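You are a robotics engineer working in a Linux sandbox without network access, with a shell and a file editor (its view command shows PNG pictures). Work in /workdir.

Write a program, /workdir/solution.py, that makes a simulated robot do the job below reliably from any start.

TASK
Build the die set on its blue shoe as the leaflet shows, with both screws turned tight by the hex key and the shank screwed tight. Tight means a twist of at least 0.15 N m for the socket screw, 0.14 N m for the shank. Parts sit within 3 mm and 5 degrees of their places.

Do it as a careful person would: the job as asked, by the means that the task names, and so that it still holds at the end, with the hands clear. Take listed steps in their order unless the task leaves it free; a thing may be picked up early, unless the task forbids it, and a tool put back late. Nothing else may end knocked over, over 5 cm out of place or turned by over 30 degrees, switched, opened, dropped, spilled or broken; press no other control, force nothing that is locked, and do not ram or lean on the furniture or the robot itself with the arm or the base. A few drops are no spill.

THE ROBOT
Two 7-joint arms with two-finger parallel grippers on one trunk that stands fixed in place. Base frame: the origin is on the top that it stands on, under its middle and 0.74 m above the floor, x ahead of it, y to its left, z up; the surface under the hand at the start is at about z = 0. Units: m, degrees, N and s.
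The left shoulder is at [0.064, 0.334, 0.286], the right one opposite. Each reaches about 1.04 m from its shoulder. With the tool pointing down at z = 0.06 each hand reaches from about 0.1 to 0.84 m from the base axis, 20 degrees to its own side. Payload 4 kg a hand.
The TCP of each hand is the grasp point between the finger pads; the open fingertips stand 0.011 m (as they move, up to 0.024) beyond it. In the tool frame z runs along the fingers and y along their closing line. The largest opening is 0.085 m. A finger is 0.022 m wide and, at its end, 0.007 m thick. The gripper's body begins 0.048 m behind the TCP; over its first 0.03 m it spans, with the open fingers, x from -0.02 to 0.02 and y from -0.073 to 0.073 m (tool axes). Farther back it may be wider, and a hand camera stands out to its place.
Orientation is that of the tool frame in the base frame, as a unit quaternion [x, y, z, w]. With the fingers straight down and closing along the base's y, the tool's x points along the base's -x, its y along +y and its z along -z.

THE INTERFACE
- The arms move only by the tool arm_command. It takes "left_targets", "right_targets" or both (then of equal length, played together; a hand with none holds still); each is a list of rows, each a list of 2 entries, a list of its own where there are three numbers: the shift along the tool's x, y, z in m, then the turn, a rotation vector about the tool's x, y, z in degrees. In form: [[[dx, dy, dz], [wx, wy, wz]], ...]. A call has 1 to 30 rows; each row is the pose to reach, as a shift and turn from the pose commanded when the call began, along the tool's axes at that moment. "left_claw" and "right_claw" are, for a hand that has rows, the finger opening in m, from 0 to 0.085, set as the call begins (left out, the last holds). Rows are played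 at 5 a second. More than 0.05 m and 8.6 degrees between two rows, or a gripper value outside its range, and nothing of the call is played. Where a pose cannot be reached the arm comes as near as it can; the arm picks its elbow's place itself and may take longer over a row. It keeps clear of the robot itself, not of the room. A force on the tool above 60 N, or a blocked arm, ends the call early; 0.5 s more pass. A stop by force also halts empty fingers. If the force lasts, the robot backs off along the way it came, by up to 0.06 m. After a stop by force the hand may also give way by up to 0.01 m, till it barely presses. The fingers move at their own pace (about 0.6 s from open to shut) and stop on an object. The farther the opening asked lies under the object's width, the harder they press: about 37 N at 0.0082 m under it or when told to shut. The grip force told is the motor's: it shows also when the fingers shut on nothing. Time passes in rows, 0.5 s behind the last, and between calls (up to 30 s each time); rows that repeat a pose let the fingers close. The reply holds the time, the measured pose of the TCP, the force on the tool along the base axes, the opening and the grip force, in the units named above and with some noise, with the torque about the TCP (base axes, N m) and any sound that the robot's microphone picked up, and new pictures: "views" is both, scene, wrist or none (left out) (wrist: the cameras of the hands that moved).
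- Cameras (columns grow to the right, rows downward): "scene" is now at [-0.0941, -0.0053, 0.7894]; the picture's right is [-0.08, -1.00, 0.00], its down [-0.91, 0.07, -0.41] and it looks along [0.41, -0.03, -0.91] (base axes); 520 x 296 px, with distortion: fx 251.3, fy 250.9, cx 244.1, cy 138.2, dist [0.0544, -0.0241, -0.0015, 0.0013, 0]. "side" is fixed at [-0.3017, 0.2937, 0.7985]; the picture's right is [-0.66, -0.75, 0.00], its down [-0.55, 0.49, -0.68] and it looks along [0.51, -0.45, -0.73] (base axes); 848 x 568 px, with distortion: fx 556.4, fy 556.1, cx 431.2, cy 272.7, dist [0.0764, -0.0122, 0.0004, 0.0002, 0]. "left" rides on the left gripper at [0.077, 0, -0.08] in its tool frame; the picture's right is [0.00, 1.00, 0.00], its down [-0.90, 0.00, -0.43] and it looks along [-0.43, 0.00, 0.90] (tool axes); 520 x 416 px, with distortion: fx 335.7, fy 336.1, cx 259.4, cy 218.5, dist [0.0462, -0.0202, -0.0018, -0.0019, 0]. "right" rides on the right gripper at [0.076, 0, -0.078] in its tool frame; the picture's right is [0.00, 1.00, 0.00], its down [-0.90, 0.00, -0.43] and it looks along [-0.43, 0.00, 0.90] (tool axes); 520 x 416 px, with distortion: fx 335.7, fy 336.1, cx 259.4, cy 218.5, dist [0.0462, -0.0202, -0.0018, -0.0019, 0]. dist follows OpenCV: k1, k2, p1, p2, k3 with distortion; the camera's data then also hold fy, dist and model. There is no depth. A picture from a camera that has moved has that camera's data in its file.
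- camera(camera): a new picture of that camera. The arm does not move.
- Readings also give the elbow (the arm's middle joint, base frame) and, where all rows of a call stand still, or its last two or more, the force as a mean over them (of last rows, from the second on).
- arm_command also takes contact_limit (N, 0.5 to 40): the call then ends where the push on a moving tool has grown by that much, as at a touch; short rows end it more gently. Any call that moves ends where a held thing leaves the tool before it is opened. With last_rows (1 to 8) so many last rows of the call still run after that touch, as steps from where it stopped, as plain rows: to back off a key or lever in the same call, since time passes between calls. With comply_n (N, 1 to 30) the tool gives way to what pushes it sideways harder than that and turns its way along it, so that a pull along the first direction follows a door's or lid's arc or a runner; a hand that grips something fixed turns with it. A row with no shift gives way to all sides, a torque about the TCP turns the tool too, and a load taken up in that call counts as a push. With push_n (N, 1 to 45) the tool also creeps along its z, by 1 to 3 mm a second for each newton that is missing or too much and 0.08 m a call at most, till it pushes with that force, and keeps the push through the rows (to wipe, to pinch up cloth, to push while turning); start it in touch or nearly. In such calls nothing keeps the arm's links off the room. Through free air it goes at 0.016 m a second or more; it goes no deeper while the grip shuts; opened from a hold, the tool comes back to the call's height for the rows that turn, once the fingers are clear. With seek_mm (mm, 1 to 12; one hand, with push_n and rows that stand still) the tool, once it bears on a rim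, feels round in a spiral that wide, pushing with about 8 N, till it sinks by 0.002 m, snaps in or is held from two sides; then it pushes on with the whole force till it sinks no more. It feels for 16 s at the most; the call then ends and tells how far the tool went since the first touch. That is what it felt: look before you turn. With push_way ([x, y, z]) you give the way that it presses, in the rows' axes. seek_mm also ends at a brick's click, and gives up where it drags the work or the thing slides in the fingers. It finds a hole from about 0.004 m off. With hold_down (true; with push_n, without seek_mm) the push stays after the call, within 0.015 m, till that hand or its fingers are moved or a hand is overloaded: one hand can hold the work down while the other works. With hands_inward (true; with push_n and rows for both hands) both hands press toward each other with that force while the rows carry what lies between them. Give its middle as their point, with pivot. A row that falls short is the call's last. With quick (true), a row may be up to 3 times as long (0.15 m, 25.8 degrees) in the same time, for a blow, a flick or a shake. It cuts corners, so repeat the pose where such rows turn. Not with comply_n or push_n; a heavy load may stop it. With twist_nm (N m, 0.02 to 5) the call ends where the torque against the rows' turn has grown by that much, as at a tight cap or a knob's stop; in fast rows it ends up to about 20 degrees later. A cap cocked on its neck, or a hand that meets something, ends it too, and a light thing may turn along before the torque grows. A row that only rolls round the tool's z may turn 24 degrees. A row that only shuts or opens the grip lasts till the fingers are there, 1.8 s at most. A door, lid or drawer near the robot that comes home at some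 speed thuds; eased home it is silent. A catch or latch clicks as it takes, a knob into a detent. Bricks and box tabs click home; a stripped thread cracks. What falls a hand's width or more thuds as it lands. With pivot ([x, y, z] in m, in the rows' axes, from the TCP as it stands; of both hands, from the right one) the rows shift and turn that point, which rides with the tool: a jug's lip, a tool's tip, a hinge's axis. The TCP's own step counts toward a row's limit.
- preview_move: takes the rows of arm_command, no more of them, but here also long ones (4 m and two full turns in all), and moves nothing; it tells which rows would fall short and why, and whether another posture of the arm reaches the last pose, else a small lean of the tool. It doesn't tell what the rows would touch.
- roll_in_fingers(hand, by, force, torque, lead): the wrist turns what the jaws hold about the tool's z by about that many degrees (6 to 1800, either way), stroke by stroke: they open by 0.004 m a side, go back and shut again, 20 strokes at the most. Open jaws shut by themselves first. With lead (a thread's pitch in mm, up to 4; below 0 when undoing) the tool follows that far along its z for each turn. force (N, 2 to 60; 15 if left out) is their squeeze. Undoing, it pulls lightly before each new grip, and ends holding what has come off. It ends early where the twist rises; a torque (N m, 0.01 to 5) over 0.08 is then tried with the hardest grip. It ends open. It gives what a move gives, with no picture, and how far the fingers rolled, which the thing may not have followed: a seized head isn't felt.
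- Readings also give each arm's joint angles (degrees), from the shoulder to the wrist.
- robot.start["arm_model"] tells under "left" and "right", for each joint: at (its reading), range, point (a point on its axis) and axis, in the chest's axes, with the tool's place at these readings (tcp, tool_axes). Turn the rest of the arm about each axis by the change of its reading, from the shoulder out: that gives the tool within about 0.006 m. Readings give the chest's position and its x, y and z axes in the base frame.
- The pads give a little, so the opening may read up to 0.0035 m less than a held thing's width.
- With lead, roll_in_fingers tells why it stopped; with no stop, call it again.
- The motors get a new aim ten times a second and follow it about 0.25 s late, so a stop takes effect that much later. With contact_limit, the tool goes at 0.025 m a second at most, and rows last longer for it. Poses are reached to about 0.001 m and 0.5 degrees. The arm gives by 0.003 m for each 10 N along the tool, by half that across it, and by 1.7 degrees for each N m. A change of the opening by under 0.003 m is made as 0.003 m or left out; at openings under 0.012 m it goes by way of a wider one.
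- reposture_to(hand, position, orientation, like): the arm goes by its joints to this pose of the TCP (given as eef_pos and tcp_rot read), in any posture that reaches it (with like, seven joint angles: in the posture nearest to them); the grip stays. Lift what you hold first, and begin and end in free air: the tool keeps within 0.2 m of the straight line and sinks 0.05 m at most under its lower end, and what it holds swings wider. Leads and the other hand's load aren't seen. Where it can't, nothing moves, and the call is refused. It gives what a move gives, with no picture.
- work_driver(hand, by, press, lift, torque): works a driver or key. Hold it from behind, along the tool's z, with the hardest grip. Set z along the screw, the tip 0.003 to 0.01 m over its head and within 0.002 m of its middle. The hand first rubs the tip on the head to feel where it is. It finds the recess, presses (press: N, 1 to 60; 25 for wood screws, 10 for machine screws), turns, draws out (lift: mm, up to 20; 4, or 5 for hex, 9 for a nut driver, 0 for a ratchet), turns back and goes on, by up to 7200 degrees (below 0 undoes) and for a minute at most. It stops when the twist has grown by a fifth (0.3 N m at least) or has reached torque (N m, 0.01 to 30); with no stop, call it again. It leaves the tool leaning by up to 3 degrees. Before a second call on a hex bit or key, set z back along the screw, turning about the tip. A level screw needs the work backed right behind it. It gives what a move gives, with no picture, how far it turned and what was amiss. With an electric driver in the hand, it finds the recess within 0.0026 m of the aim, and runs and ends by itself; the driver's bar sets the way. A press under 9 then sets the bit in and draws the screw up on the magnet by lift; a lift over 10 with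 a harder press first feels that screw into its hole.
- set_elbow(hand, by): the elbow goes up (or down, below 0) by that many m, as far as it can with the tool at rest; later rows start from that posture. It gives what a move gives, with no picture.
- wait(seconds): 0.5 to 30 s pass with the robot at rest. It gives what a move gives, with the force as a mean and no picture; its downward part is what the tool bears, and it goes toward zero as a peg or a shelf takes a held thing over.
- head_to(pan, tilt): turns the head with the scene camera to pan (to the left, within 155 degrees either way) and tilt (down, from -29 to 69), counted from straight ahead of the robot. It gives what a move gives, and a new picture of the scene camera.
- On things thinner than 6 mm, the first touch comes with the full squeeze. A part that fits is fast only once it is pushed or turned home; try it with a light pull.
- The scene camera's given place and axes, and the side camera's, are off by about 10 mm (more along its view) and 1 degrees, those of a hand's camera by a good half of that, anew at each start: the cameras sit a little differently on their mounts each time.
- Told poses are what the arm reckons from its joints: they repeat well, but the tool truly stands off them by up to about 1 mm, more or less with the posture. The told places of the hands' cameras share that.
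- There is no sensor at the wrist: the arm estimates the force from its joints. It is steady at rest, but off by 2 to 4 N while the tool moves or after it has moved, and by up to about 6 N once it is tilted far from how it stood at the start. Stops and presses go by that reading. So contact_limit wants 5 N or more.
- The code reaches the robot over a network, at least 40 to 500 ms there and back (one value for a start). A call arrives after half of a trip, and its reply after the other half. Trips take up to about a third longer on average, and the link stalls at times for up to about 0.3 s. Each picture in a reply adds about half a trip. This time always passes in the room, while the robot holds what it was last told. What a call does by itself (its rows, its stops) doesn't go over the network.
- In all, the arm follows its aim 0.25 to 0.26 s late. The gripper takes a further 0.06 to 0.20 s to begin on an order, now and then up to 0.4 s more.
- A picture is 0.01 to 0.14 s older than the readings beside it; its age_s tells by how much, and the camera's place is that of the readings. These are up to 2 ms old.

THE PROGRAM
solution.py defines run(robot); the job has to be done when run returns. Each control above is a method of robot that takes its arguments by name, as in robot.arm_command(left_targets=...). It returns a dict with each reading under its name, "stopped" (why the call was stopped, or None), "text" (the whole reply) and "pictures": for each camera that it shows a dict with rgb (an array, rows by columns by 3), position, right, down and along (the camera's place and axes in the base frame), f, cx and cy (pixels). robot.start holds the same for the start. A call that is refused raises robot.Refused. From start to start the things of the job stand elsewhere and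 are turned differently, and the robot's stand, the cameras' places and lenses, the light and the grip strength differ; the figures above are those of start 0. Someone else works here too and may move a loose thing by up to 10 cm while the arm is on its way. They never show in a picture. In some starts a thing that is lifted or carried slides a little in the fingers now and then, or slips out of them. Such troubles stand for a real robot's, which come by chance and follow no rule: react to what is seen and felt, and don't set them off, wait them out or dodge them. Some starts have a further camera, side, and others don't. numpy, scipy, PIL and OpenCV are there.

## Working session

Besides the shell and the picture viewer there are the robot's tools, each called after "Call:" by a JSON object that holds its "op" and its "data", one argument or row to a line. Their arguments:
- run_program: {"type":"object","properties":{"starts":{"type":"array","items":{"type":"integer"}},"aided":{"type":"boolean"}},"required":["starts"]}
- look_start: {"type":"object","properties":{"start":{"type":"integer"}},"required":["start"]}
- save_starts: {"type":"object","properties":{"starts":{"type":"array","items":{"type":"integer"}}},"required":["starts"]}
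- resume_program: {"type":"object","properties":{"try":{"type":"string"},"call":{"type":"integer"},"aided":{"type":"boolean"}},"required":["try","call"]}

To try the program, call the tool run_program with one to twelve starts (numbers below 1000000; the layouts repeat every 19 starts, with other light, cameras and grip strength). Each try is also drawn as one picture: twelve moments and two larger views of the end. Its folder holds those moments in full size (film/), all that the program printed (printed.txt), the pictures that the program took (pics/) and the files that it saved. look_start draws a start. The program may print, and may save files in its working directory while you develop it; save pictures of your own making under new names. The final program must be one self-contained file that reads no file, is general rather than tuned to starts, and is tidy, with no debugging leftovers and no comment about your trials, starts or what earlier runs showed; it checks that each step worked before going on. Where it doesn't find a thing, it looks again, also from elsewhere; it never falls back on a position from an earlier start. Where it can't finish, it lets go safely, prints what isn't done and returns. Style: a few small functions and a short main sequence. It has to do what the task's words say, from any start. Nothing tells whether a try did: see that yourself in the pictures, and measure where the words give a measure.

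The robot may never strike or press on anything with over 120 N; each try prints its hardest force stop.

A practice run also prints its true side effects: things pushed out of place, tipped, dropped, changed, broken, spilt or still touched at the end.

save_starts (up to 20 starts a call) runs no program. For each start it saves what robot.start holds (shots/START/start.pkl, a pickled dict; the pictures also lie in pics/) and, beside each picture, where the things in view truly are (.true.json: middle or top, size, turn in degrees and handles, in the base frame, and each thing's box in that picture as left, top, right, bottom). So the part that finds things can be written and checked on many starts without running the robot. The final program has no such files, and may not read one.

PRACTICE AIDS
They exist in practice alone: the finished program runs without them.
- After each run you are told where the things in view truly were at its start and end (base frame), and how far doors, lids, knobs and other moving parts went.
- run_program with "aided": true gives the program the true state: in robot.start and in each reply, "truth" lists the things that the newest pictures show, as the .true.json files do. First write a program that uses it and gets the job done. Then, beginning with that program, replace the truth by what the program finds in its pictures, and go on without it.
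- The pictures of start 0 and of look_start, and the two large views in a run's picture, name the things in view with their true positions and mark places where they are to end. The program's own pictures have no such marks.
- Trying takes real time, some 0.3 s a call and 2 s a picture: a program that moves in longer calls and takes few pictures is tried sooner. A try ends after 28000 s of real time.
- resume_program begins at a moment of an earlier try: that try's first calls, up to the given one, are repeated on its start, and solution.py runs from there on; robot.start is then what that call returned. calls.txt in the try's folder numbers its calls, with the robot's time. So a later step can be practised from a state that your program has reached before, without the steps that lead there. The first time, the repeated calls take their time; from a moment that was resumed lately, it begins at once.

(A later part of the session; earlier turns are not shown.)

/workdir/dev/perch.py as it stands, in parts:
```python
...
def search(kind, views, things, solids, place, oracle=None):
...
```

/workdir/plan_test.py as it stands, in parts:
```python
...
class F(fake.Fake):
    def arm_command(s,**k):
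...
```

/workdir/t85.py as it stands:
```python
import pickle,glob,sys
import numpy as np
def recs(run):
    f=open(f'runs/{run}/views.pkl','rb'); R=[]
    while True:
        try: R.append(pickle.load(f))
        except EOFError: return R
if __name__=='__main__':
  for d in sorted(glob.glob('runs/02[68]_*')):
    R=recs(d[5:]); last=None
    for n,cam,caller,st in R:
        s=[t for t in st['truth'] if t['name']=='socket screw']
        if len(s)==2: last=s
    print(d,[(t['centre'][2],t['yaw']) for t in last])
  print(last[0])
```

```bash
cd /workdir; cat > t88.py <<'E'
from t85 import recs
import glob, numpy as np, sys, re
for d in sorted(glob.glob(sys.argv[1] if len(sys.argv)>1 else 'runs/02[2468]_*')):
    try: L=[l for l in open(d+'/log.txt') if 'roll_in_' in l]
    except FileNotFoundError: continue
    if not L: continue
    n0=int(L[0][1:].split()[0])
    R=recs(d[5:]); a=b=None
    for n,cam,caller,st in R:
        s=[t for t in st['truth'] if t['name']=='shank']; sh=[t for t in st['truth'] if t['name']=='die shoe']
        if s and sh:
            v=(s[0]['yaw'],s[0]['centre'][2],sh[0]['yaw'])
            if n<n0: a=v
            elif b is None: b=v
    print(d[5:],L[0].split()[3],[(re.search(r'rolled: (\S+)',l).group(1),re.search(r'strokes: (\d+)',l).group(1),re.search(r' z=(\S+)',l).group(1),'rose' in l) for l in L if 'rolled' in l],a,b,b and ((a[0]-a[2]-b[0]+b[2])+180)%360-180)
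E
python3 t88.py; grep -n 'roll_in' -B1 -A3 runs/028_start134/calls.txt
```

```text
022_start34 l [('920.0', '6', '136.2', False), ('181.0', '4', '135.4', True)] (-94.0, 0.114, -92.0) (-96.0, 0.109, -92.0) 2.0
022_start44 l [('930.0', '6', '143.9', False), ('143.0', '3', '143.9', True)] (-80.0, 0.114, -94.0) (-79.0, 0.109, -94.0) -1.0
022_start46 l [('960.0', '6', '136.8', False), ('119.0', '4', '137.7', True)] (81.0, 0.114, -90.0) (80.0, 0.109, -90.0) 1.0
022_start49 l [('960.0', '6', '136.2', False), ('119.0', '3', '135.7', True)] (43.0, 0.114, -96.0) (44.0, 0.109, -96.0) -1.0
022_start54 l [('930.0', '6', '138.3', False), ('143.0', '3', '137.0', True)] (79.0, 0.114, -90.0) (78.0, 0.109, -90.0) 1.0
022_start56 l [('940.0', '6', '137.3', False), ('199.0', '4', '135.8', True)] (66.0, 0.114, -92.0) (22.0, 0.109, -92.0) 44.0
022_start60 r [('960.0', '6', '137.1', False), ('137.0', '3', '136.8', True)] (171.0, 0.114, -90.0) (169.0, 0.109, -90.0) 2.0
022_start61 l [('930.0', '6', '137.7', False), ('142.0', '4', '136.8', True)] (170.0, 0.114, -91.0) (168.0, 0.109, -91.0) 2.0
022_start62 l [('930.0', '6', '136.0', False), ('181.0', '4', '135.7', True)] (155.0, 0.114, -94.0) (136.0, 0.109, -94.0) 19.0
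024_start15 l [('920.0', '6', '136.5', False), ('181.0', '4', '135.6', True)] (116.0, 0.114, -90.0) (117.0, 0.109, -90.0) -1.0
024_start17 l [('940.0', '6', '137.3', False), ('143.0', '3', '137.0', True)] (158.0, 0.114, -90.0) (158.0, 0.109, -90.0) 0.0
026_start55 l [('940.0', '6', '136.4', False), ('143.0', '3', '135.6', True)] (30.0, 0.114, -91.0) (29.0, 0.109, -91.0) 1.0
026_start63 l [('930.0', '6', '136.2', False), ('149.0', '3', '135.3', True)] (51.0, 0.114, -93.0) (52.0, 0.109, -93.0) -1.0
026_start64 r [('940.0', '6', '136.8', False), ('143.0', '3', '135.5', True)] (-52.0, 0.114, -96.0) (-51.0, 0.109, -96.0) -1.0
026_start65 l [('970.0', '6', '138.0', False), ('142.0', '3', '137.5', True)] (-141.0, 0.114, -91.0) (177.0, 0.109, -91.0) 42.0
026_start66 r [('960.0', '6', '136.7', False), ('119.0', '3', '136.9', True)] (-49.0, 0.114, -93.0) (-47.0, 0.109, -93.0) -2.0
026_start67 r [('940.0', '6', '137.3', False), ('202.0', '5', '136.2', True)] (-71.0, 0.114, -90.0) (-110.0, 0.109, -90.0) 39.0
026_start68 l [('970.0', '6', '136.9', False), ('140.0', '3', '136.5', True)] (99.0, 0.114, -91.0) (97.0, 0.109, -91.0) 2.0
026_start69 r [('940.0', '6', '136.6', False), ('181.0', '4', '136.1', True)] (94.0, 0.114, -92.0) (58.0, 0.109, -92.0) 36.0
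026_start70 l [('930.0', '6', '138.9', False), ('192.0', '4', '138.9', True)] (89.0, 0.114, -91.0) (49.0, 0.109, -91.0) 40.0
026_start73 l [('930.0', '6', '138.1', False), ('143.0', '3', '138.2', True)] (69.0, 0.114, -91.0) (67.0, 0.109, -91.0) 2.0
026_start76 l [('920.0', '6', '136.9', False), ('150.0', '3', '136.7', True)] (-11.0, 0.114, -90.0) (-11.0, 0.109, -90.0) 0.0
028_start134 l [('538.0', '9', '139.4', False), ('316.0', '9', '138.6', False), ('222.0', '11', '138.2', True)] (121.0, 0.114, -135.0) (121.0, 0.109, -135.0) 0.0
028_start71 l [('930.0', '6', '136.9', False), ('144.0', '3', '136.4', True)] (56.0, 0.114, -90.0) (57.0, 0.109, -90.0) -1.0
028_start72 l [('920.0', '6', '138.1', False), ('219.0', '4', '137.6', True)] (52.0, 0.114, -90.0) (6.0, 0.109, -90.0) 46.0
028_start74 l [('940.0', '6', '135.9', False), ('193.0', '4', '135.1', True)] (31.0, 0.114, -91.0) (-11.0, 0.109, -91.0) 42.0
028_start75 l [('950.0', '6', '136.3', False), ('177.0', '4', '135.9', True)] (86.0, 0.114, -91.0) (41.0, 0.109, -91.0) 45.0
028_start78 l [('930.0', '6', '137.0', False), ('143.0', '3', '136.6', True)] (93.0, 0.114, -90.0) (91.0, 0.109, -90.0) 2.0
028_start79 l [('930.0', '6', '137.9', False), ('177.0', '4', '137.3', True)] (-104.0, 0.114, -99.0) (-122.0, 0.109, -99.0) 18.0
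028_start80 l [('930.0', '6', '137.2', False), ('149.0', '3', '137.2', True)] (169.0, 0.114, -93.0) (169.0, 0.109, -93.0) 0.0
028_start81 l [('930.0', '6', '138.3', False), ('193.0', '4', '137.8', True)] (155.0, 0.114, -95.0) (127.0, 0.109, -95.0) 28.0
028_start82 l [('930.0', '6', '137.3', False), ('143.0', '3', '136.1', True)] (19.0, 0.114, -96.0) (20.0, 0.109, -96.0) -1.0
028_start83 l [('920.0', '6', '136.4', False), ('187.0', '4', '134.9', True)] (146.0, 0.114, -92.0) (127.0, 0.109, -93.0) 18.0
681-681 1243.6 s arm_command
682:682 1307.2 s roll_in_fingers
683:683 1369.1 s roll_in_fingers
684:684 1452.5 s roll_in_fingers
685-685 1453.8 s arm_command
686-686 1453.9 s camera
687-687 1455.0 s arm_command
```

```bash
cd /workdir; grep -n 'roll_in' runs/028_start78/calls.txt runs/028_start74/calls.txt; cat > solution.py <<'E'
import numpy as np
def run(robot):
    s = robot.start
    hand = min(("left", "right"), key=lambda h: s[h + "_eef_pos"][2] + abs(s[h + "_grip_width"] - 0.03) * 10)
    def cmd(angle, n=4, **k):
        rows = [[[0, 0, 0], [0, 0, angle]]] * n
        return robot.arm_command(**{hand + "_targets": rows}, **k)
    def show(tag, r):
        t = {x["name"]: x for x in r.get("truth", [])}
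        from scipy.spatial.transform import Rotation
        m = Rotation.from_quat(r[hand + "_tcp_rot"]).as_matrix()
        print(tag, "hand %.1f" % np.degrees(np.arctan2(m[1, 0], m[0, 0])), "T", r[hand + "_torque"][2], "w", r[hand + "_grip_width"],
              "shank", t.get("shank", {}).get("yaw"), t.get("shank", {}).get("centre", [0, 0, 0])[2], "shoe", t.get("die shoe", {}).get("yaw"), "top", t.get("top plate", {}).get("yaw"), r["stopped"] or "", r[hand + "_joint angles"][6])
    for a in (-3, -3, -3, 3, 3, 3):
        show(f"free {a}", cmd(a))
    show("grip", cmd(0, **{hand + "_claw": 0.0}, views="wrist"))
    for a in [1.5] * 10 + [-1.5] * 6 + [-3] * 12:
        show(f"turn {a}", cmd(a, views="wrist"))
    cmd(0, **{hand + "_claw": 0.04})
E
```

```text
runs/028_start78/calls.txt:758:758 1308.6 s roll_in_fingers
runs/028_start78/calls.txt:759:759 1334.5 s roll_in_fingers
runs/028_start74/calls.txt:689:689 1195.7 s roll_in_fingers
runs/028_start74/calls.txt:690:690 1230.2 s roll_in_fingers
```

Call:
{"op": "resume_program", "data": {
  "try": "028_start78",
  "call": 759,
  "aided": true
}}

```text
start 78: the program ran to its end; ended at 1387 s after 36 calls; force stops 0; side effects: none; picture: runs/030_start78/film.png
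truly, at the start (base frame, m): thin pillar middle [0.295, -0.159, 0.056], turned -90.0 degrees; thick pillar middle [0.295, -0.199, 0.056], turned -90.0 degrees; die block middle [0.453, 0.023, 0.008], turned -36.0 degrees; die bush middle [0.2, -0.097, 0.008], turned 77.0 degrees; stripper plate middle [0.121, -0.027, 0.006], turned -52.0 degrees; die spring middle [0.289, 0.14, 0.025], turned -159.0 degrees; die spring middle [0.45, 0.113, 0.025], turned 84.0 degrees; top plate middle [0.24, 0.284, 0.01], turned -83.0 degrees; punch middle [0.212, -0.054, 0.028], turned 124.0 degrees; socket screw middle [0.195, -0.228, 0.005], turned 174.0 degrees; socket screw middle [0.222, -0.174, 0.005], turned -8.0 degrees; shank middle [0.443, -0.092, 0.016], turned -24.0 degrees; hex key middle [0.41, -0.271, 0.063], turned -90.0 degrees; leaflet middle [0.654, -0.024, 0.133], turned -92.0 degrees; carton middle [0.691, -0.365, 0.025], turned -89.0 degrees; die shoe middle [0.325, 0.0, 0.021], turned -90.0 degrees
truly, at the end (base frame, m): thin pillar middle [0.324, 0.056, 0.053], turned -72.0 degrees; thick pillar middle [0.326, -0.056, 0.053], turned -73.0 degrees; die block middle [0.325, 0.0, 0.028], turned -90.0 degrees; die bush middle [0.326, -0.001, 0.028], turned 75.0 degrees; stripper plate middle [0.325, 0.0, 0.042], turned 90.0 degrees; die spring middle [0.325, -0.056, 0.045], turned -158.0 degrees; die spring middle [0.325, 0.057, 0.045], turned 101.0 degrees; top plate middle [0.325, 0.0, 0.08], turned -88.0 degrees; punch middle [0.324, 0.0, 0.072], turned 127.0 degrees; socket screw middle [0.311, 0.021, 0.034], turned -53.0 degrees; socket screw middle [0.339, -0.021, 0.033], turned 8.0 degrees; shank middle [0.325, 0.0, 0.109], turned 134.0 degrees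; die shoe middle [0.325, 0.0, 0.021], turned -90.0 degrees; hex key middle [0.41, -0.271, 0.063], turned -90.0 degrees; leaflet middle [0.654, -0.024, 0.133], turned -92.0 degrees
09 shoe -90.0 top -92.0  108.9
free 3 hand 164.0 T -0.07 w 0.0308 shank 91.0 0.109 shoe -90.0 top -92.0  111.1
free 3 hand 160.7 T 0.08 w 0.0308 shank 91.0 0.109 shoe -90.0 top -92.0  113.7
grip hand 160.7 T 0.14 w 0.0196 shank 91.0 0.109 shoe -90.0 top -92.0  113.7
turn 1.5 hand 159.7 T 0.33 w 0.0196 shank 90.0 0.109 shoe -90.0 top -93.0  114.6
turn 1.5 hand 158.3 T 0.43 w 0.0196 shank 90.0 0.109 shoe -90.0 top -93.0  115.8
turn 1.5 hand 156.8 T 0.32 w 0.0196 shank 90.0 0.109 shoe -90.0 top -93.0  116.9
turn 1.5 hand 155.2 T 0.36 w 0.02 shank 90.0 0.109 shoe -90.0 top -93.0  118.3
turn 1.5 hand 153.6 T 0.28 w 0.02 shank 90.0 0.109 shoe -90.0 top -93.0  119.6
turn 1.5 hand 152.1 T 0.11 w 0.02 shank 90.0 0.109 shoe -90.0 top -93.0  120.9
turn 1.5 hand 150.6 T 0.16 w 0.02 shank 90.0 0.109 shoe -90.0 top -93.0  121.8
turn 1.5 hand 149.1 T 0.34 w 0.02 shank 90.0 0.109 shoe -90.0 top -93.0  123.0
turn 1.5 hand 147.6 T 0.3 w 0.02 shank 90.0 0.109 shoe -90.0 top -93.0  124.6
turn 1.5 hand 146.4 T 0.43 w 0.02 shank 90.0 0.109 shoe -90.0 top -93.0  125.6
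turn -1.5 hand 146.8 T 0.05 w 0.02 shank 90.0 0.109 shoe -90.0 top -92.0  125.3
turn -1.5 hand 148.4 T -0.16 w 0.02 shank 92.0 0.109 shoe -90.0 top -91.0  123.9
turn -1.5 hand 149.7 T -0.15 w 0.02 shank 93.0 0.109 shoe -90.0 top -89.0  122.6
turn -1.5 hand 151.1 T -0.23 w 0.02 shank 94.0 0.109 shoe -90.0 top -89.0  121.6
turn -1.5 hand 152.9 T -0.24 w 0.02 shank 96.0 0.109 shoe -90.0 top -88.0  120.3
turn -1.5 hand 154.3 T -0.22 w 0.02 shank 98.0 0.109 shoe -90.0 top -88.0  119.1
turn -3 hand 157.7 T -0.01 w 0.02 shank 101.0 0.109 shoe -90.0 top -88.0  116.3
turn -3 hand 160.4 T -0.06 w 0.02 shank 104.0 0.109 shoe -90.0 top -88.0  114.1
turn -3 hand 163.4 T -0.12 w 0.02 shank 107.0 0.109 shoe -90.0 top -88.0  111.7
turn -3 hand 166.3 T 0.03 w 0.02 shank 110.0 0.109 shoe -90.0 top -88.0  109.3
turn -3 hand 169.3 T -0.04 w 0.02 shank 113.0 0.109 shoe -90.0 top -88.0  106.9
turn -3 hand 172.7 T 0.09 w 0.02 shank 116.0 0.109 shoe -90.0 top -88.0  104.2
turn -3 hand 175.5 T 0.11 w 0.02 shank 119.0 0.109 shoe -90.0 top -88.0  101.9
turn -3 hand 178.9 T 0.04 w 0.02 shank 122.0 0.109 shoe -90.0 top -88.0  99.2
turn -3 hand -178.5 T 0.02 w 0.02 shank 125.0 0.109 shoe -90.0 top -88.0  97.0
turn -3 hand -175.4 T -0.03 w 0.02 shank 128.0 0.109 shoe -90.0 top -88.0  94.5
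turn -3 hand -172.4 T -0.08 w 0.02 shank 131.0 0.109 shoe -90.0 top -88.0  92.1
turn -3 hand -169.3 T 0.08 w 0.02 shank 134.0 0.109 shoe -90.0 top -88.0  89.5
```

Call:
{"op": "resume_program", "data": {
  "try": "028_start74",
  "call": 690,
  "aided": true
}}

```text
start 74: the program ran to its end; ended at 1281 s after 36 calls; force stops 0; side effects: none; picture: runs/031_start74/film.png
truly, at the start (base frame, m): thin pillar middle [0.245, -0.109, 0.056], turned -90.0 degrees; thick pillar middle [0.245, -0.149, 0.056], turned -90.0 degrees; die block middle [0.109, 0.088, 0.008], turned 86.0 degrees; die bush middle [0.46, 0.245, 0.008], turned 36.0 degrees; stripper plate middle [0.186, 0.181, 0.006], turned -156.0 degrees; die spring middle [0.297, -0.098, 0.025], turned 139.0 degrees; die spring middle [0.193, 0.281, 0.025], turned -174.0 degrees; top plate middle [0.323, 0.452, 0.01], turned 149.0 degrees; punch middle [0.431, 0.004, 0.028], turned 56.0 degrees; socket screw middle [0.263, -0.271, 0.005], turned 19.0 degrees; socket screw middle [0.088, -0.219, 0.005], turned -174.0 degrees; shank middle [0.441, -0.061, 0.016], turned -35.0 degrees; hex key middle [0.36, -0.221, 0.063], turned -90.0 degrees; leaflet middle [0.611, 0.026, 0.133], turned -94.0 degrees; die shoe middle [0.275, 0.05, 0.021], turned -90.0 degrees; tool oil spray can middle [0.641, 0.498, 0.1], turned -93.0 degrees
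truly, at the end (base frame, m): thin pillar middle [0.274, 0.106, 0.053], turned -73.0 degrees; thick pillar middle [0.275, -0.006, 0.053], turned -73.0 degrees; die block middle [0.275, 0.05, 0.028], turned 89.0 degrees; die bush middle [0.275, 0.05, 0.028], turned -25.0 degrees; stripper plate middle [0.275, 0.05, 0.042], turned -92.0 degrees; die spring middle [0.275, -0.006, 0.045], turned 159.0 degrees; die spring middle [0.276, 0.108, 0.045], turned 163.0 degrees; top plate middle [0.275, 0.05, 0.08], turned -89.0 degrees; punch middle [0.274, 0.05, 0.072], turned 60.0 degrees; socket screw middle [0.261, 0.071, 0.033], turned -100.0 degrees; socket screw middle [0.288, 0.029, 0.033], turned 13.0 degrees; shank middle [0.275, 0.05, 0.109], turned 30.0 degrees; die shoe middle [0.275, 0.05, 0.021], turned -91.0 degrees; hex key middle [0.36, -0.221, 0.063], turned -90.0 degrees; leaflet middle [0.611, 0.026, 0.133], turned -94.0 degrees
-0.01 w 0.031 shank -11.0 0.109 shoe -91.0 top -91.0  44.1
free 3 hand -123.5 T -0.06 w 0.031 shank -11.0 0.109 shoe -91.0 top -91.0  46.3
grip hand -123.5 T -0.05 w 0.0194 shank -11.0 0.109 shoe -91.0 top -91.0  46.3
turn 1.5 hand -125.1 T -0.03 w 0.0194 shank -12.0 0.109 shoe -91.0 top -92.0  47.5
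turn 1.5 hand -126.3 T 0.1 w 0.0194 shank -14.0 0.109 shoe -91.0 top -93.0  48.5
turn 1.5 hand -127.5 T 0.36 w 0.0202 shank -14.0 0.109 shoe -91.0 top -94.0  49.6
turn 1.5 hand -129.1 T 0.27 w 0.0202 shank -14.0 0.109 shoe -91.0 top -94.0  50.7
turn 1.5 hand -130.8 T 0.33 w 0.0202 shank -14.0 0.109 shoe -91.0 top -94.0  52.2
turn 1.5 hand -132.1 T 0.19 w 0.0202 shank -14.0 0.109 shoe -91.0 top -94.0  53.3
turn 1.5 hand -133.7 T 0.21 w 0.0202 shank -14.0 0.109 shoe -91.0 top -94.0  54.5
turn 1.5 hand -135.0 T 0.19 w 0.0202 shank -14.0 0.109 shoe -91.0 top -94.0  55.6
turn 1.5 hand -136.6 T 0.15 w 0.0202 shank -14.0 0.109 shoe -91.0 top -94.0  56.8
turn 1.5 hand -138.2 T 0.25 w 0.0202 shank -14.0 0.109 shoe -91.0 top -94.0  58.1
turn -1.5 hand -137.3 T -0.07 w 0.0202 shank -13.0 0.109 shoe -91.0 top -93.0  57.7
turn -1.5 hand -135.8 T -0.29 w 0.0202 shank -11.0 0.109 shoe -91.0 top -91.0  56.3
turn -1.5 hand -134.4 T -0.2 w 0.0202 shank -10.0 0.109 shoe -91.0 top -90.0  55.2
turn -1.5 hand -133.2 T -0.24 w 0.0202 shank -9.0 0.109 shoe -91.0 top -89.0  54.2
turn -1.5 hand -131.5 T -0.15 w 0.0202 shank -7.0 0.109 shoe -91.0 top -89.0  52.8
turn -1.5 hand -130.1 T -0.24 w 0.0202 shank -6.0 0.109 shoe -91.0 top -89.0  51.7
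turn -3 hand -127.2 T -0.18 w 0.0202 shank -3.0 0.109 shoe -91.0 top -89.0  49.4
turn -3 hand -124.2 T -0.26 w 0.0202 shank 0.0 0.109 shoe -91.0 top -89.0  47.0
turn -3 hand -121.1 T 0.12 w 0.0202 shank 3.0 0.109 shoe -91.0 top -89.0  44.5
turn -3 hand -118.2 T -0.33 w 0.0202 shank 6.0 0.109 shoe -91.0 top -89.0  42.2
turn -3 hand -115.1 T -0.25 w 0.0202 shank 9.0 0.109 shoe -91.0 top -89.0  39.6
turn -3 hand -112.2 T -0.3 w 0.0202 shank 12.0 0.109 shoe -91.0 top -89.0  37.5
turn -3 hand -109.1 T -0.2 w 0.0202 shank 15.0 0.109 shoe -91.0 top -89.0  35.0
turn -3 hand -106.3 T -0.33 w 0.0202 shank 18.0 0.109 shoe -91.0 top -88.0  32.5
turn -3 hand -103.0 T -0.45 w 0.0202 shank 21.0 0.109 shoe -91.0 top -88.0  29.8
turn -3 hand -100.1 T -0.1 w 0.0202 shank 24.0 0.109 shoe -91.0 top -88.0  27.6
turn -3 hand -97.2 T -0.12 w 0.0202 shank 27.0 0.109 shoe -91.0 top -88.0  25.1
turn -3 hand -94.1 T -0.22 w 0.0202 shank 30.0 0.109 shoe -91.0 top -88.0  22.7
```

```bash
cd /workdir; head -9 runs/030_start78/printed.txt; echo; head -9 runs/031_start74/printed.txt; grep -h roll_in runs/028_start78/log.txt runs/028_start74/log.txt; sed -n '/== shank/,$p' runs/028_start74/log.txt | cut -c1-220;  sed -n '/== shank/,$p' runs/028_start78/log.txt | cut -c1-220
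```

```text
free -3 hand 163.7 T -0.08 w 0.0308 shank 91.0 0.109 shoe -90.0 top -92.0  111.3
free -3 hand 166.7 T 0.08 w 0.0308 shank 91.0 0.109 shoe -90.0 top -92.0  109.0
free -3 hand 169.6 T 0.15 w 0.0308 shank 91.0 0.109 shoe -90.0 top -92.0  106.7
free 3 hand 166.8 T -0.11 w 0.0308 shank 91.0 0.109 shoe -90.0 top -92.0  108.9
free 3 hand 164.0 T -0.07 w 0.0308 shank 91.0 0.109 shoe -90.0 top -92.0  111.1
free 3 hand 160.7 T 0.08 w 0.0308 shank 91.0 0.109 shoe -90.0 top -92.0  113.7
grip hand 160.7 T 0.14 w 0.0196 shank 91.0 0.109 shoe -90.0 top -92.0  113.7
turn 1.5 hand 159.7 T 0.33 w 0.0196 shank 90.0 0.109 shoe -90.0 top -93.0  114.6
turn 1.5 hand 158.3 T 0.43 w 0.0196 shank 90.0 0.109 shoe -90.0 top -93.0  115.8

free -3 hand -120.9 T -0.04 w 0.031 shank -11.0 0.109 shoe -91.0 top -91.0  44.1
free -3 hand -117.7 T 0.01 w 0.031 shank -11.0 0.109 shoe -91.0 top -91.0  41.7
free -3 hand -114.7 T 0.09 w 0.031 shank -11.0 0.109 shoe -91.0 top -91.0  39.2
free 3 hand -117.7 T -0.07 w 0.031 shank -11.0 0.109 shoe -91.0 top -91.0  41.7
free 3 hand -120.8 T -0.01 w 0.031 shank -11.0 0.109 shoe -91.0 top -91.0  44.1
free 3 hand -123.5 T -0.06 w 0.031 shank -11.0 0.109 shoe -91.0 top -91.0  46.3
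grip hand -123.5 T -0.05 w 0.0194 shank -11.0 0.109 shoe -91.0 top -91.0  46.3
turn 1.5 hand -125.1 T -0.03 w 0.0194 shank -12.0 0.109 shoe -91.0 top -92.0  47.5
turn 1.5 hand -126.3 T 0.1 w 0.0194 shank -14.0 0.109 shoe -91.0 top -93.0  48.5
[758 1309s]   roll_in_ l by=1440 force=20 torque=0.3 lead=2 z=137.0 F=[ 0.5 -0.2 -1.6] w=31.3  fingers rolled: 930.0 | strokes: 6
[759 1334s]   roll_in_ l by=1440 force=20 torque=0.3 lead=2 z=136.6 F=[-1.8 -1.4 -1. ] w=30.8  fingers rolled: 143.0 | strokes: 3 | stopped: the twist at the wrist rose to the torque asked for
[689 1196s]   roll_in_ l by=1440 force=20 torque=0.3 lead=2 z=135.9 F=[ 1.6 -0.1 -1.1] w=31.0  fingers rolled: 940.0 | strokes: 6
[690 1230s]   roll_in_ l by=1440 force=20 torque=0.3 lead=2 z=135.1 F=[ 1.1  0.  -0.9] w=31.0  fingers rolled: 193.0 | strokes: 4 | stopped: the twist at the wrist rose to the torque asked for
[626 1046s] == shank
[626 1046s]  choose shank 0.0s None
[627 1046s]  choose shank 0.3s left w 20 bother 0.0 pitch 0 spin 11 -> pitch -0 spin -39
[632 1055s]   shows take shank edge [ 6.8 30.4] moved [15.8  0.5] 3.1 err [ 0.3 -0.6  0.8] tilt 106
[634 1059s]   arm_comm l contact=9 z=25.7 F=[ 1.1 -1.2 -0.1] w=40.7  
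[635 1060s]   arm_comm l left_cl=0.0 z=27.2 F=[ 1.3 -1.3  1.1] w=33.8  
[639 1065s]   grip err [0.6 0.1 0.9] tilt 105 fits [32.6 32.9]  
[640 1069s]   arm_comm l contact=7 z=26.8 F=[ 1.1 -0.5  1.5] w=33.8 load [-170.9  113.3   23.6] tilt 106.0 
[643 1072s]  choose shank 0.2s left w 20 bother 0.0 pitch -30 spin -27 -> pitch 76 spin -107
[647 1075s]   shows take shank edge [37.4 37.5] moved [2.4 0.3] 0.5 err [ 0.9 -0.8  0.8] tilt 106
[649 1078s]   arm_comm l contact=9 z=26.6 F=[ 1.2 -0.7 -3.2] w=31.3  
[650 1079s]   arm_comm l left_cl=0.0 z=26.9 F=[ 0.6 -1.4 -1.8] w=19.4  
[656 1090s]   grip err [0.1 1.3 0.4] tilt 1 fits [36.2 32.1]  
[657 1094s]   arm_comm l contact=7 z=46.7 F=[2.5 1.8 5.8] w=19.4 load [-209.   125.2    0.5] tilt 0.4 
[661 1098s]  choose shank 0.2s left w 20 bother 0.0 pitch 0 spin -3 -> pitch -0 spin -4
[666 1106s]   shows take shank edge [36.9 35.8] moved [ 0.3 -1.4] 0.0 err [ 0.1 -0.   0. ] tilt 0
[668 1109s]   arm_comm l contact=9 z=52.4 F=[ 0.9 -0.7 -0.2] w=28.8  
[669 1110s]   arm_comm l left_cl=0.0 z=52.6 F=[ 1.  -0.9  0. ] w=20.2  
[674 1116s]   grip err [ 0.4  0.2 -0.3] tilt 0 fits [35.3 34.6]  
[674 1116s]   shows line_up shoe edge [29.7 28.8] moved [-0.2 -0.2] 0.0 err [ 0.9  0.6 -0. ] tilt 0 yaw -0.1
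[676 1120s]   arm_comm l contact=8 z=140.1 F=[1.2 0.2 2.7] w=20.2 load [-0.3  0.  87.5] tilt 0.1 
[680 1124s]   shows sits shank edge [29.7 29.2] moved [ 0.5 -0.5] 0.0 err [ 1.3 -1.  -0. ] tilt 0
[680 1124s] == screwing the shank tight
[684 1127s]   shows reach_over shoe edge [30.3 30.6] moved [0.2 0.1] -0.3 err [ 0.9  0.4 -0. ] tilt 0 yaw -0.4
[686 1132s]   arm_comm l contact=9 z=140.0 F=[ 1.5 -0.6 -0.5] w=28.8  
[687 1133s]   arm_comm l left_cl=0.0 z=140.1 F=[ 1.6 -0.5  0. ] w=20.2  
[688 1134s]   arm_comm l push_n=4 z=140.1 F=[ 1.4 -0.1  2.4] w=20.2  
[689 1196s]   roll_in_ l by=1440 force=20 torque=0.3 lead=2 z=135.9 F=[ 1.6 -0.1 -1.1] w=31.0  fingers rolled: 940.0 | strokes: 6
[690 1230s]   roll_in_ l by=1440 force=20 torque=0.3 lead=2 z=135.1 F=[ 1.1  0.  -0.9] w=31.0  fingers rolled: 193.0 | strokes: 4 | stopped: the twist at the wrist rose to the torque asked for
[692 1232s]   shows sits shank edge [29.8 29.3] moved [-0.3 -0.4] -0.0 err [ 0.6 -0.9  0. ] tilt 0
[696 1240s] END
[694 1145s] == shank
[694 1145s]  choose shank 0.1s None
[695 1145s]  choose shank 0.5s right w 20 bother 0.0 pitch 0 spin -55 -> pitch 0 spin 8
[700 1157s]   shows take shank edge [31.  30.6] moved [ 1.1 -0.1] 0.3 err [-0.   1.2  0.8] tilt 106
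[702 1160s]   arm_comm r contact=9 z=26.2 F=[0.7 0.4 2. ] w=41.6  
[703 1161s]   arm_comm r right_c=0.0 z=26.7 F=[0.6 1.  1.6] w=34.7  
[707 1166s]   grip err [-0.8  0.7  0.7] tilt 106 fits [30.5 30.5]  
[708 1171s]   arm_comm r contact=7 z=26.3 F=[-0.7 -0.4  2.4] w=34.7 load [-132.7  106.3   23.6] tilt 106.2 
[714 1182s]  choose shank 0.3s left w 20 bother 0.0 pitch -30 spin 62 -> pitch 76 spin -94
[718 1187s]   shows take shank edge [33.3 33.2] moved [-4.6  0.2] -0.4 err [1.2 0.3 0.8] tilt 106
[720 1190s]   arm_comm l contact=9 z=26.4 F=[ 1.6  1.9 -0.9] w=30.4  
[721 1192s]   arm_comm l left_cl=0.0 z=27.3 F=[ 1.8  1.  -0.8] w=19.6  
[727 1204s]   grip err [ 1.1  1.  -0.3] tilt 1 fits [30.2 30. ]  
[728 1208s]   arm_comm l contact=7 z=46.5 F=[2.5 3.7 1.7] w=19.6 load [  71.5 -157.4    0.5] tilt 0.3 
[732 1211s]  choose shank 0.3s left w 20 bother 0.0 pitch 0 spin 0 -> pitch -0 spin -3
[736 1218s]   shows take shank edge [30.4 30.1] moved [ 0.5 -2.4] 0.0 err [ 0.4 -0.9  0. ] tilt 0
[738 1222s]   arm_comm l contact=9 z=53.5 F=[-0.5 -0.5 -0.4] w=28.8  
[739 1223s]   arm_comm l left_cl=0.0 z=53.4 F=[ 0.4  0.1 -0.6] w=20.0  
[743 1228s]   grip err [ 0.2 -0.6 -0.1] tilt 1 fits [30.5 30.2]  
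[743 1228s]   shows line_up shoe edge [28.9 28.5] moved [1.3 1.2] -0.3 err [ 0.4 -0.6 -0. ] tilt 0 yaw -0.1
[745 1232s]   arm_comm l contact=8 z=140.5 F=[-0.8  0.2  1.6] w=20.0 load [-0.4  0.1 87.1] tilt 0.1 
[749 1236s]   shows sits shank edge [31.4 31.6] moved [0.1 0.3] -0.0 err [ 0.5 -0.3 -0. ] tilt 0
[749 1236s] == screwing the shank tight
[753 1239s]   shows reach_over shoe edge [29.9 29.9] moved [-0.3  0.1] 0.1 err [ 0.4 -0.2 -0. ] tilt 0 yaw 0.0
[755 1244s]   arm_comm l contact=9 z=140.8 F=[-0.2  1.4  0.2] w=29.2  
[756 1245s]   arm_comm l left_cl=0.0 z=140.8 F=[-0.4  1.4  0.3] w=20.0  
[757 1247s]   arm_comm l push_n=4 z=140.8 F=[-1.2  2.4  4.4] w=20.0  
[758 1309s]   roll_in_ l by=1440 force=20 torque=0.3 lead=2 z=137.0 F=[ 0.5 -0.2 -1.6] w=31.3  fingers rolled: 930.0 | strokes: 6
[759 1334s]   roll_in_ l by=1440 force=20 torque=0.3 lead=2 z=136.6 F=[-1.8 -1.4 -1. ] w=30.8  fingers rolled: 143.0 | strokes: 3 | stopped: the twist at the wrist rose to the torque asked for
[761 1336s]   shows sits shank edge [25. 25.] moved [0.1 0. ] 0.0 err [-0.5 -0.2  0. ] tilt 0
[766 1347s] END
```

```bash
cd /workdir; cat > solution.py <<'E'
import numpy as np
def run(robot):
    s = robot.start
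    hand = min(("left", "right"), key=lambda h: s[h + "_eef_pos"][2] + abs(s[h + "_grip_width"] - 0.03) * 10)
    def cmd(angle, n=2, **k):
        return robot.arm_command(**{hand + "_targets": [[[0, 0, 0], [0, 0, angle]]] * n}, **k)
    def show(tag, r):
        t = {x["name"]: x for x in r.get("truth", [])}
        T = [r[hand + "_torque"][2]] + [robot.wait(seconds=0.5)[hand + "_torque"][2] for _ in range(3)]
        print(tag, "T %.2f" % np.mean(T), T, "shank", t["shank"]["yaw"], "top", t["top plate"]["yaw"], "shoe", t["die shoe"]["yaw"], r["stopped"] or "")
    show("grip", cmd(0, **{hand + "_claw": 0.0}, views="wrist"))
    for a in [-2] * 5 + [-5] * 11 + [5] * 10 + [3] * 10:
        show(f"turn {a}", cmd(a, views="wrist"))
    cmd(0, **{hand + "_claw": 0.04})
E
```

```text
(no output)
```

Call:
{"op": "resume_program", "data": {
  "try": "028_start74",
  "call": 690,
  "aided": true
}}

```text
start 74: the program ran to its end; ended at 1384 s after 149 calls; force stops 0; side effects: none; picture: runs/032_start74/film.png
truly, at the start (base frame, m): thin pillar middle [0.245, -0.109, 0.056], turned -90.0 degrees; thick pillar middle [0.245, -0.149, 0.056], turned -90.0 degrees; die block middle [0.109, 0.088, 0.008], turned 86.0 degrees; die bush middle [0.46, 0.245, 0.008], turned 36.0 degrees; stripper plate middle [0.186, 0.181, 0.006], turned -156.0 degrees; die spring middle [0.297, -0.098, 0.025], turned 139.0 degrees; die spring middle [0.193, 0.281, 0.025], turned -174.0 degrees; top plate middle [0.323, 0.452, 0.01], turned 149.0 degrees; punch middle [0.431, 0.004, 0.028], turned 56.0 degrees; socket screw middle [0.263, -0.271, 0.005], turned 19.0 degrees; socket screw middle [0.088, -0.219, 0.005], turned -174.0 degrees; shank middle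 [0.441, -0.061, 0.016], turned -35.0 degrees; hex key middle [0.36, -0.221, 0.063], turned -90.0 degrees; leaflet middle [0.611, 0.026, 0.133], turned -94.0 degrees; die shoe middle [0.275, 0.05, 0.021], turned -90.0 degrees; tool oil spray can middle [0.641, 0.498, 0.1], turned -93.0 degrees
truly, at the end (base frame, m): thin pillar middle [0.277, 0.106, 0.053], turned -74.0 degrees; thick pillar middle [0.272, -0.006, 0.053], turned -76.0 degrees; die block middle [0.275, 0.05, 0.028], turned 89.0 degrees; stripper plate middle [0.275, 0.05, 0.042], turned -92.0 degrees; die spring middle [0.272, -0.006, 0.045], turned 158.0 degrees; die spring middle [0.276, 0.108, 0.045], turned 162.0 degrees; top plate middle [0.275, 0.05, 0.08], turned -94.0 degrees; socket screw middle [0.261, 0.071, 0.033], turned -100.0 degrees; shank middle [0.275, 0.05, 0.109], turned -3.0 degrees; die shoe middle [0.275, 0.05, 0.021], turned -91.0 degrees; hex key middle [0.36, -0.221, 0.063], turned -90.0 degrees; leaflet middle [0.611, 0.026, 0.133], turned -94.0 degrees
, -0.15, -0.12] shank -10.0 top -90.0 shoe -91.0 
turn -2 T -0.21 [-0.22, -0.21, -0.21, -0.2] shank -10.0 top -90.0 shoe -91.0 
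turn -2 T -0.22 [-0.25, -0.23, -0.2, -0.19] shank -8.0 top -89.0 shoe -91.0 
turn -5 T -0.32 [-0.35, -0.32, -0.3, -0.29] shank -4.0 top -89.0 shoe -91.0 
turn -5 T -0.14 [-0.17, -0.14, -0.14, -0.12] shank 1.0 top -88.0 shoe -91.0 
turn -5 T -0.28 [-0.29, -0.27, -0.28, -0.26] shank 6.0 top -88.0 shoe -91.0 
turn -5 T -0.30 [-0.31, -0.31, -0.3, -0.29] shank 11.0 top -88.0 shoe -91.0 
turn -5 T -0.18 [-0.2, -0.18, -0.17, -0.16] shank 16.0 top -88.0 shoe -91.0 
turn -5 T -0.13 [-0.14, -0.13, -0.13, -0.11] shank 20.0 top -88.0 shoe -91.0 
turn -5 T -0.35 [-0.37, -0.34, -0.35, -0.33] shank 25.0 top -88.0 shoe -91.0 
turn -5 T -0.40 [-0.4, -0.4, -0.4, -0.38] shank 30.0 top -88.0 shoe -91.0 
turn -5 T 0.04 [0.05, 0.04, 0.04, 0.04] shank 35.0 top -89.0 shoe -91.0 
turn -5 T -0.31 [-0.32, -0.31, -0.31, -0.29] shank 40.0 top -89.0 shoe -91.0 
turn -5 T -0.21 [-0.21, -0.21, -0.21, -0.19] shank 45.0 top -89.0 shoe -91.0 
turn 5 T 0.11 [0.12, 0.12, 0.11, 0.09] shank 40.0 top -92.0 shoe -91.0 
turn 5 T 0.02 [0.02, 0.03, 0.02, 0.01] shank 36.0 top -92.0 shoe -91.0 
turn 5 T -0.06 [-0.05, -0.07, -0.06, -0.06] shank 31.0 top -92.0 shoe -91.0 
turn 5 T -0.17 [-0.16, -0.17, -0.18, -0.17] shank 26.0 top -92.0 shoe -91.0 
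turn 5 T -0.11 [-0.1, -0.08, -0.14, -0.11] shank 21.0 top -92.0 shoe -91.0 
turn 5 T -0.01 [-0.01, -0.01, 0.0, 0.0] shank 15.0 top -92.0 shoe -91.0 
turn 5 T 0.08 [0.07, 0.1, 0.06, 0.1] shank 11.0 top -92.0 shoe -91.0 
turn 5 T 0.03 [0.02, 0.06, 0.02, 0.01] shank 6.0 top -92.0 shoe -91.0 
turn 5 T -0.10 [-0.08, -0.09, -0.11, -0.1] shank 0.0 top -92.0 shoe -91.0 
turn 5 T 0.12 [0.13, 0.12, 0.12, 0.11] shank -3.0 top -94.0 shoe -91.0 
turn 3 T 0.32 [0.35, 0.33, 0.31, 0.3] shank -4.0 top -94.0 shoe -91.0 
turn 3 T 0.30 [0.34, 0.3, 0.3, 0.27] shank -4.0 top -94.0 shoe -91.0 
turn 3 T 0.23 [0.25, 0.24, 0.22, 0.23] shank -4.0 top -94.0 shoe -91.0 
turn 3 T 0.41 [0.42, 0.42, 0.41, 0.41] shank -4.0 top -94.0 shoe -91.0 
turn 3 T 0.36 [0.37, 0.37, 0.35, 0.35] shank -4.0 top -94.0 shoe -91.0 
turn 3 T 0.17 [0.17, 0.17, 0.18, 0.18] shank -4.0 top -94.0 shoe -91.0 
turn 3 T 0.07 [0.09, 0.08, 0.07, 0.05] shank -4.0 top -94.0 shoe -91.0 
turn 3 T 0.01 [0.02, 0.02, 0.0, -0.01] shank -4.0 top -94.0 shoe -91.0 
turn 3 T 0.08 [0.1, 0.09, 0.06, 0.07] shank -3.0 top -94.0 shoe -91.0 
turn 3 T 0.16 [0.2, 0.17, 0.15, 0.13] shank -4.0 top -94.0 shoe -91.0
```

Call:
{"op": "resume_program", "data": {
  "try": "028_start78",
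  "call": 759,
  "aided": true
}}

```text
start 78: the program ran to its end; ended at 1493 s after 149 calls; force stops 0; side effects: none; picture: runs/033_start78/film.png
truly, at the start (base frame, m): thin pillar middle [0.295, -0.159, 0.056], turned -90.0 degrees; thick pillar middle [0.295, -0.199, 0.056], turned -90.0 degrees; die block middle [0.453, 0.023, 0.008], turned -36.0 degrees; die bush middle [0.2, -0.097, 0.008], turned 77.0 degrees; stripper plate middle [0.121, -0.027, 0.006], turned -52.0 degrees; die spring middle [0.289, 0.14, 0.025], turned -159.0 degrees; die spring middle [0.45, 0.113, 0.025], turned 84.0 degrees; top plate middle [0.24, 0.284, 0.01], turned -83.0 degrees; punch middle [0.212, -0.054, 0.028], turned 124.0 degrees; socket screw middle [0.195, -0.228, 0.005], turned 174.0 degrees; socket screw middle [0.222, -0.174, 0.005], turned -8.0 degrees; shank middle [0.443, -0.092, 0.016], turned -24.0 degrees; hex key middle [0.41, -0.271, 0.063], turned -90.0 degrees; leaflet middle [0.654, -0.024, 0.133], turned -92.0 degrees; carton middle [0.691, -0.365, 0.025], turned -89.0 degrees; die shoe middle [0.325, 0.0, 0.021], turned -90.0 degrees
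truly, at the end (base frame, m): thin pillar middle [0.327, 0.056, 0.053], turned -74.0 degrees; thick pillar middle [0.324, -0.056, 0.053], turned -73.0 degrees; die block middle [0.325, 0.0, 0.028], turned -90.0 degrees; stripper plate middle [0.325, 0.0, 0.042], turned 90.0 degrees; die spring middle [0.324, -0.056, 0.045], turned -159.0 degrees; die spring middle [0.326, 0.057, 0.045], turned 100.0 degrees; top plate middle [0.325, 0.0, 0.08], turned -93.0 degrees; socket screw middle [0.311, 0.021, 0.034], turned -53.0 degrees; socket screw middle [0.339, -0.021, 0.033], turned 8.0 degrees; shank middle [0.325, 0.0, 0.109], turned 90.0 degrees; die shoe middle [0.325, 0.0, 0.021], turned -90.0 degrees; hex key middle [0.41, -0.271, 0.063], turned -90.0 degrees; leaflet middle [0.654, -0.024, 0.133], turned -92.0 degrees
9 [0.07, 0.08, 0.1, 0.12] shank 93.0 top -89.0 shoe -90.0 
turn -2 T -0.11 [-0.13, -0.11, -0.1, -0.09] shank 95.0 top -88.0 shoe -90.0 
turn -2 T -0.16 [-0.16, -0.14, -0.17, -0.17] shank 96.0 top -87.0 shoe -90.0 
turn -5 T -0.02 [-0.05, -0.02, -0.01, 0.0] shank 101.0 top -87.0 shoe -90.0 
turn -5 T 0.02 [0.0, 0.02, 0.02, 0.03] shank 106.0 top -87.0 shoe -90.0 
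turn -5 T -0.08 [-0.11, -0.09, -0.07, -0.06] shank 111.0 top -87.0 shoe -90.0 
turn -5 T 0.16 [0.14, 0.16, 0.16, 0.16] shank 116.0 top -87.0 shoe -90.0 
turn -5 T -0.15 [-0.15, -0.14, -0.14, -0.15] shank 121.0 top -87.0 shoe -90.0 
turn -5 T 0.01 [0.02, 0.01, 0.01, 0.01] shank 126.0 top -87.0 shoe -90.0 
turn -5 T -0.05 [-0.07, -0.07, -0.03, -0.02] shank 130.0 top -87.0 shoe -90.0 
turn -5 T -0.07 [-0.08, -0.06, -0.07, -0.07] shank 136.0 top -87.0 shoe -90.0 
turn -5 T 0.03 [0.02, 0.03, 0.03, 0.03] shank 141.0 top -87.0 shoe -90.0 
turn -5 T 0.09 [0.08, 0.1, 0.09, 0.09] shank 146.0 top -87.0 shoe -90.0 
turn -5 T 0.10 [0.09, 0.1, 0.11, 0.1] shank 150.0 top -87.0 shoe -90.0 
turn 5 T 0.09 [0.09, 0.1, 0.09, 0.09] shank 146.0 top -87.0 shoe -90.0 
turn 5 T 0.07 [0.08, 0.06, 0.06, 0.07] shank 141.0 top -87.0 shoe -90.0 
turn 5 T 0.04 [0.05, 0.04, 0.04, 0.04] shank 136.0 top -87.0 shoe -90.0 
turn 5 T 0.03 [0.03, 0.03, 0.05, 0.02] shank 131.0 top -87.0 shoe -90.0 
turn 5 T 0.00 [0.01, 0.01, -0.01, -0.01] shank 126.0 top -87.0 shoe -90.0 
turn 5 T -0.02 [-0.02, -0.02, -0.02, -0.03] shank 121.0 top -88.0 shoe -90.0 
turn 5 T 0.06 [0.08, 0.05, 0.05, 0.05] shank 116.0 top -87.0 shoe -90.0 
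turn 5 T 0.34 [0.35, 0.34, 0.34, 0.32] shank 111.0 top -89.0 shoe -90.0 
turn 5 T 0.32 [0.33, 0.32, 0.31, 0.3] shank 106.0 top -91.0 shoe -90.0 
turn 5 T 0.07 [0.11, 0.06, 0.05, 0.05] shank 101.0 top -92.0 shoe -90.0 
turn 3 T 0.02 [0.02, 0.01, 0.02, 0.03] shank 98.0 top -92.0 shoe -90.0 
turn 3 T 0.32 [0.34, 0.33, 0.3, 0.29] shank 95.0 top -92.0 shoe -90.0 
turn 3 T 0.15 [0.19, 0.16, 0.14, 0.13] shank 92.0 top -93.0 shoe -90.0 
turn 3 T 0.23 [0.26, 0.24, 0.23, 0.21] shank 90.0 top -93.0 shoe -90.0 
turn 3 T 0.22 [0.25, 0.23, 0.21, 0.2] shank 90.0 top -93.0 shoe -90.0 
turn 3 T 0.35 [0.37, 0.35, 0.34, 0.33] shank 90.0 top -93.0 shoe -90.0 
turn 3 T 0.20 [0.23, 0.19, 0.19, 0.18] shank 90.0 top -93.0 shoe -90.0 
turn 3 T 0.42 [0.43, 0.42, 0.42, 0.41] shank 90.0 top -93.0 shoe -90.0 
turn 3 T 0.20 [0.21, 0.19, 0.19, 0.19] shank 90.0 top -93.0 shoe -90.0 
turn 3 T 0.29 [0.28, 0.28, 0.27, 0.31] shank 90.0 top -93.0 shoe -90.0
```

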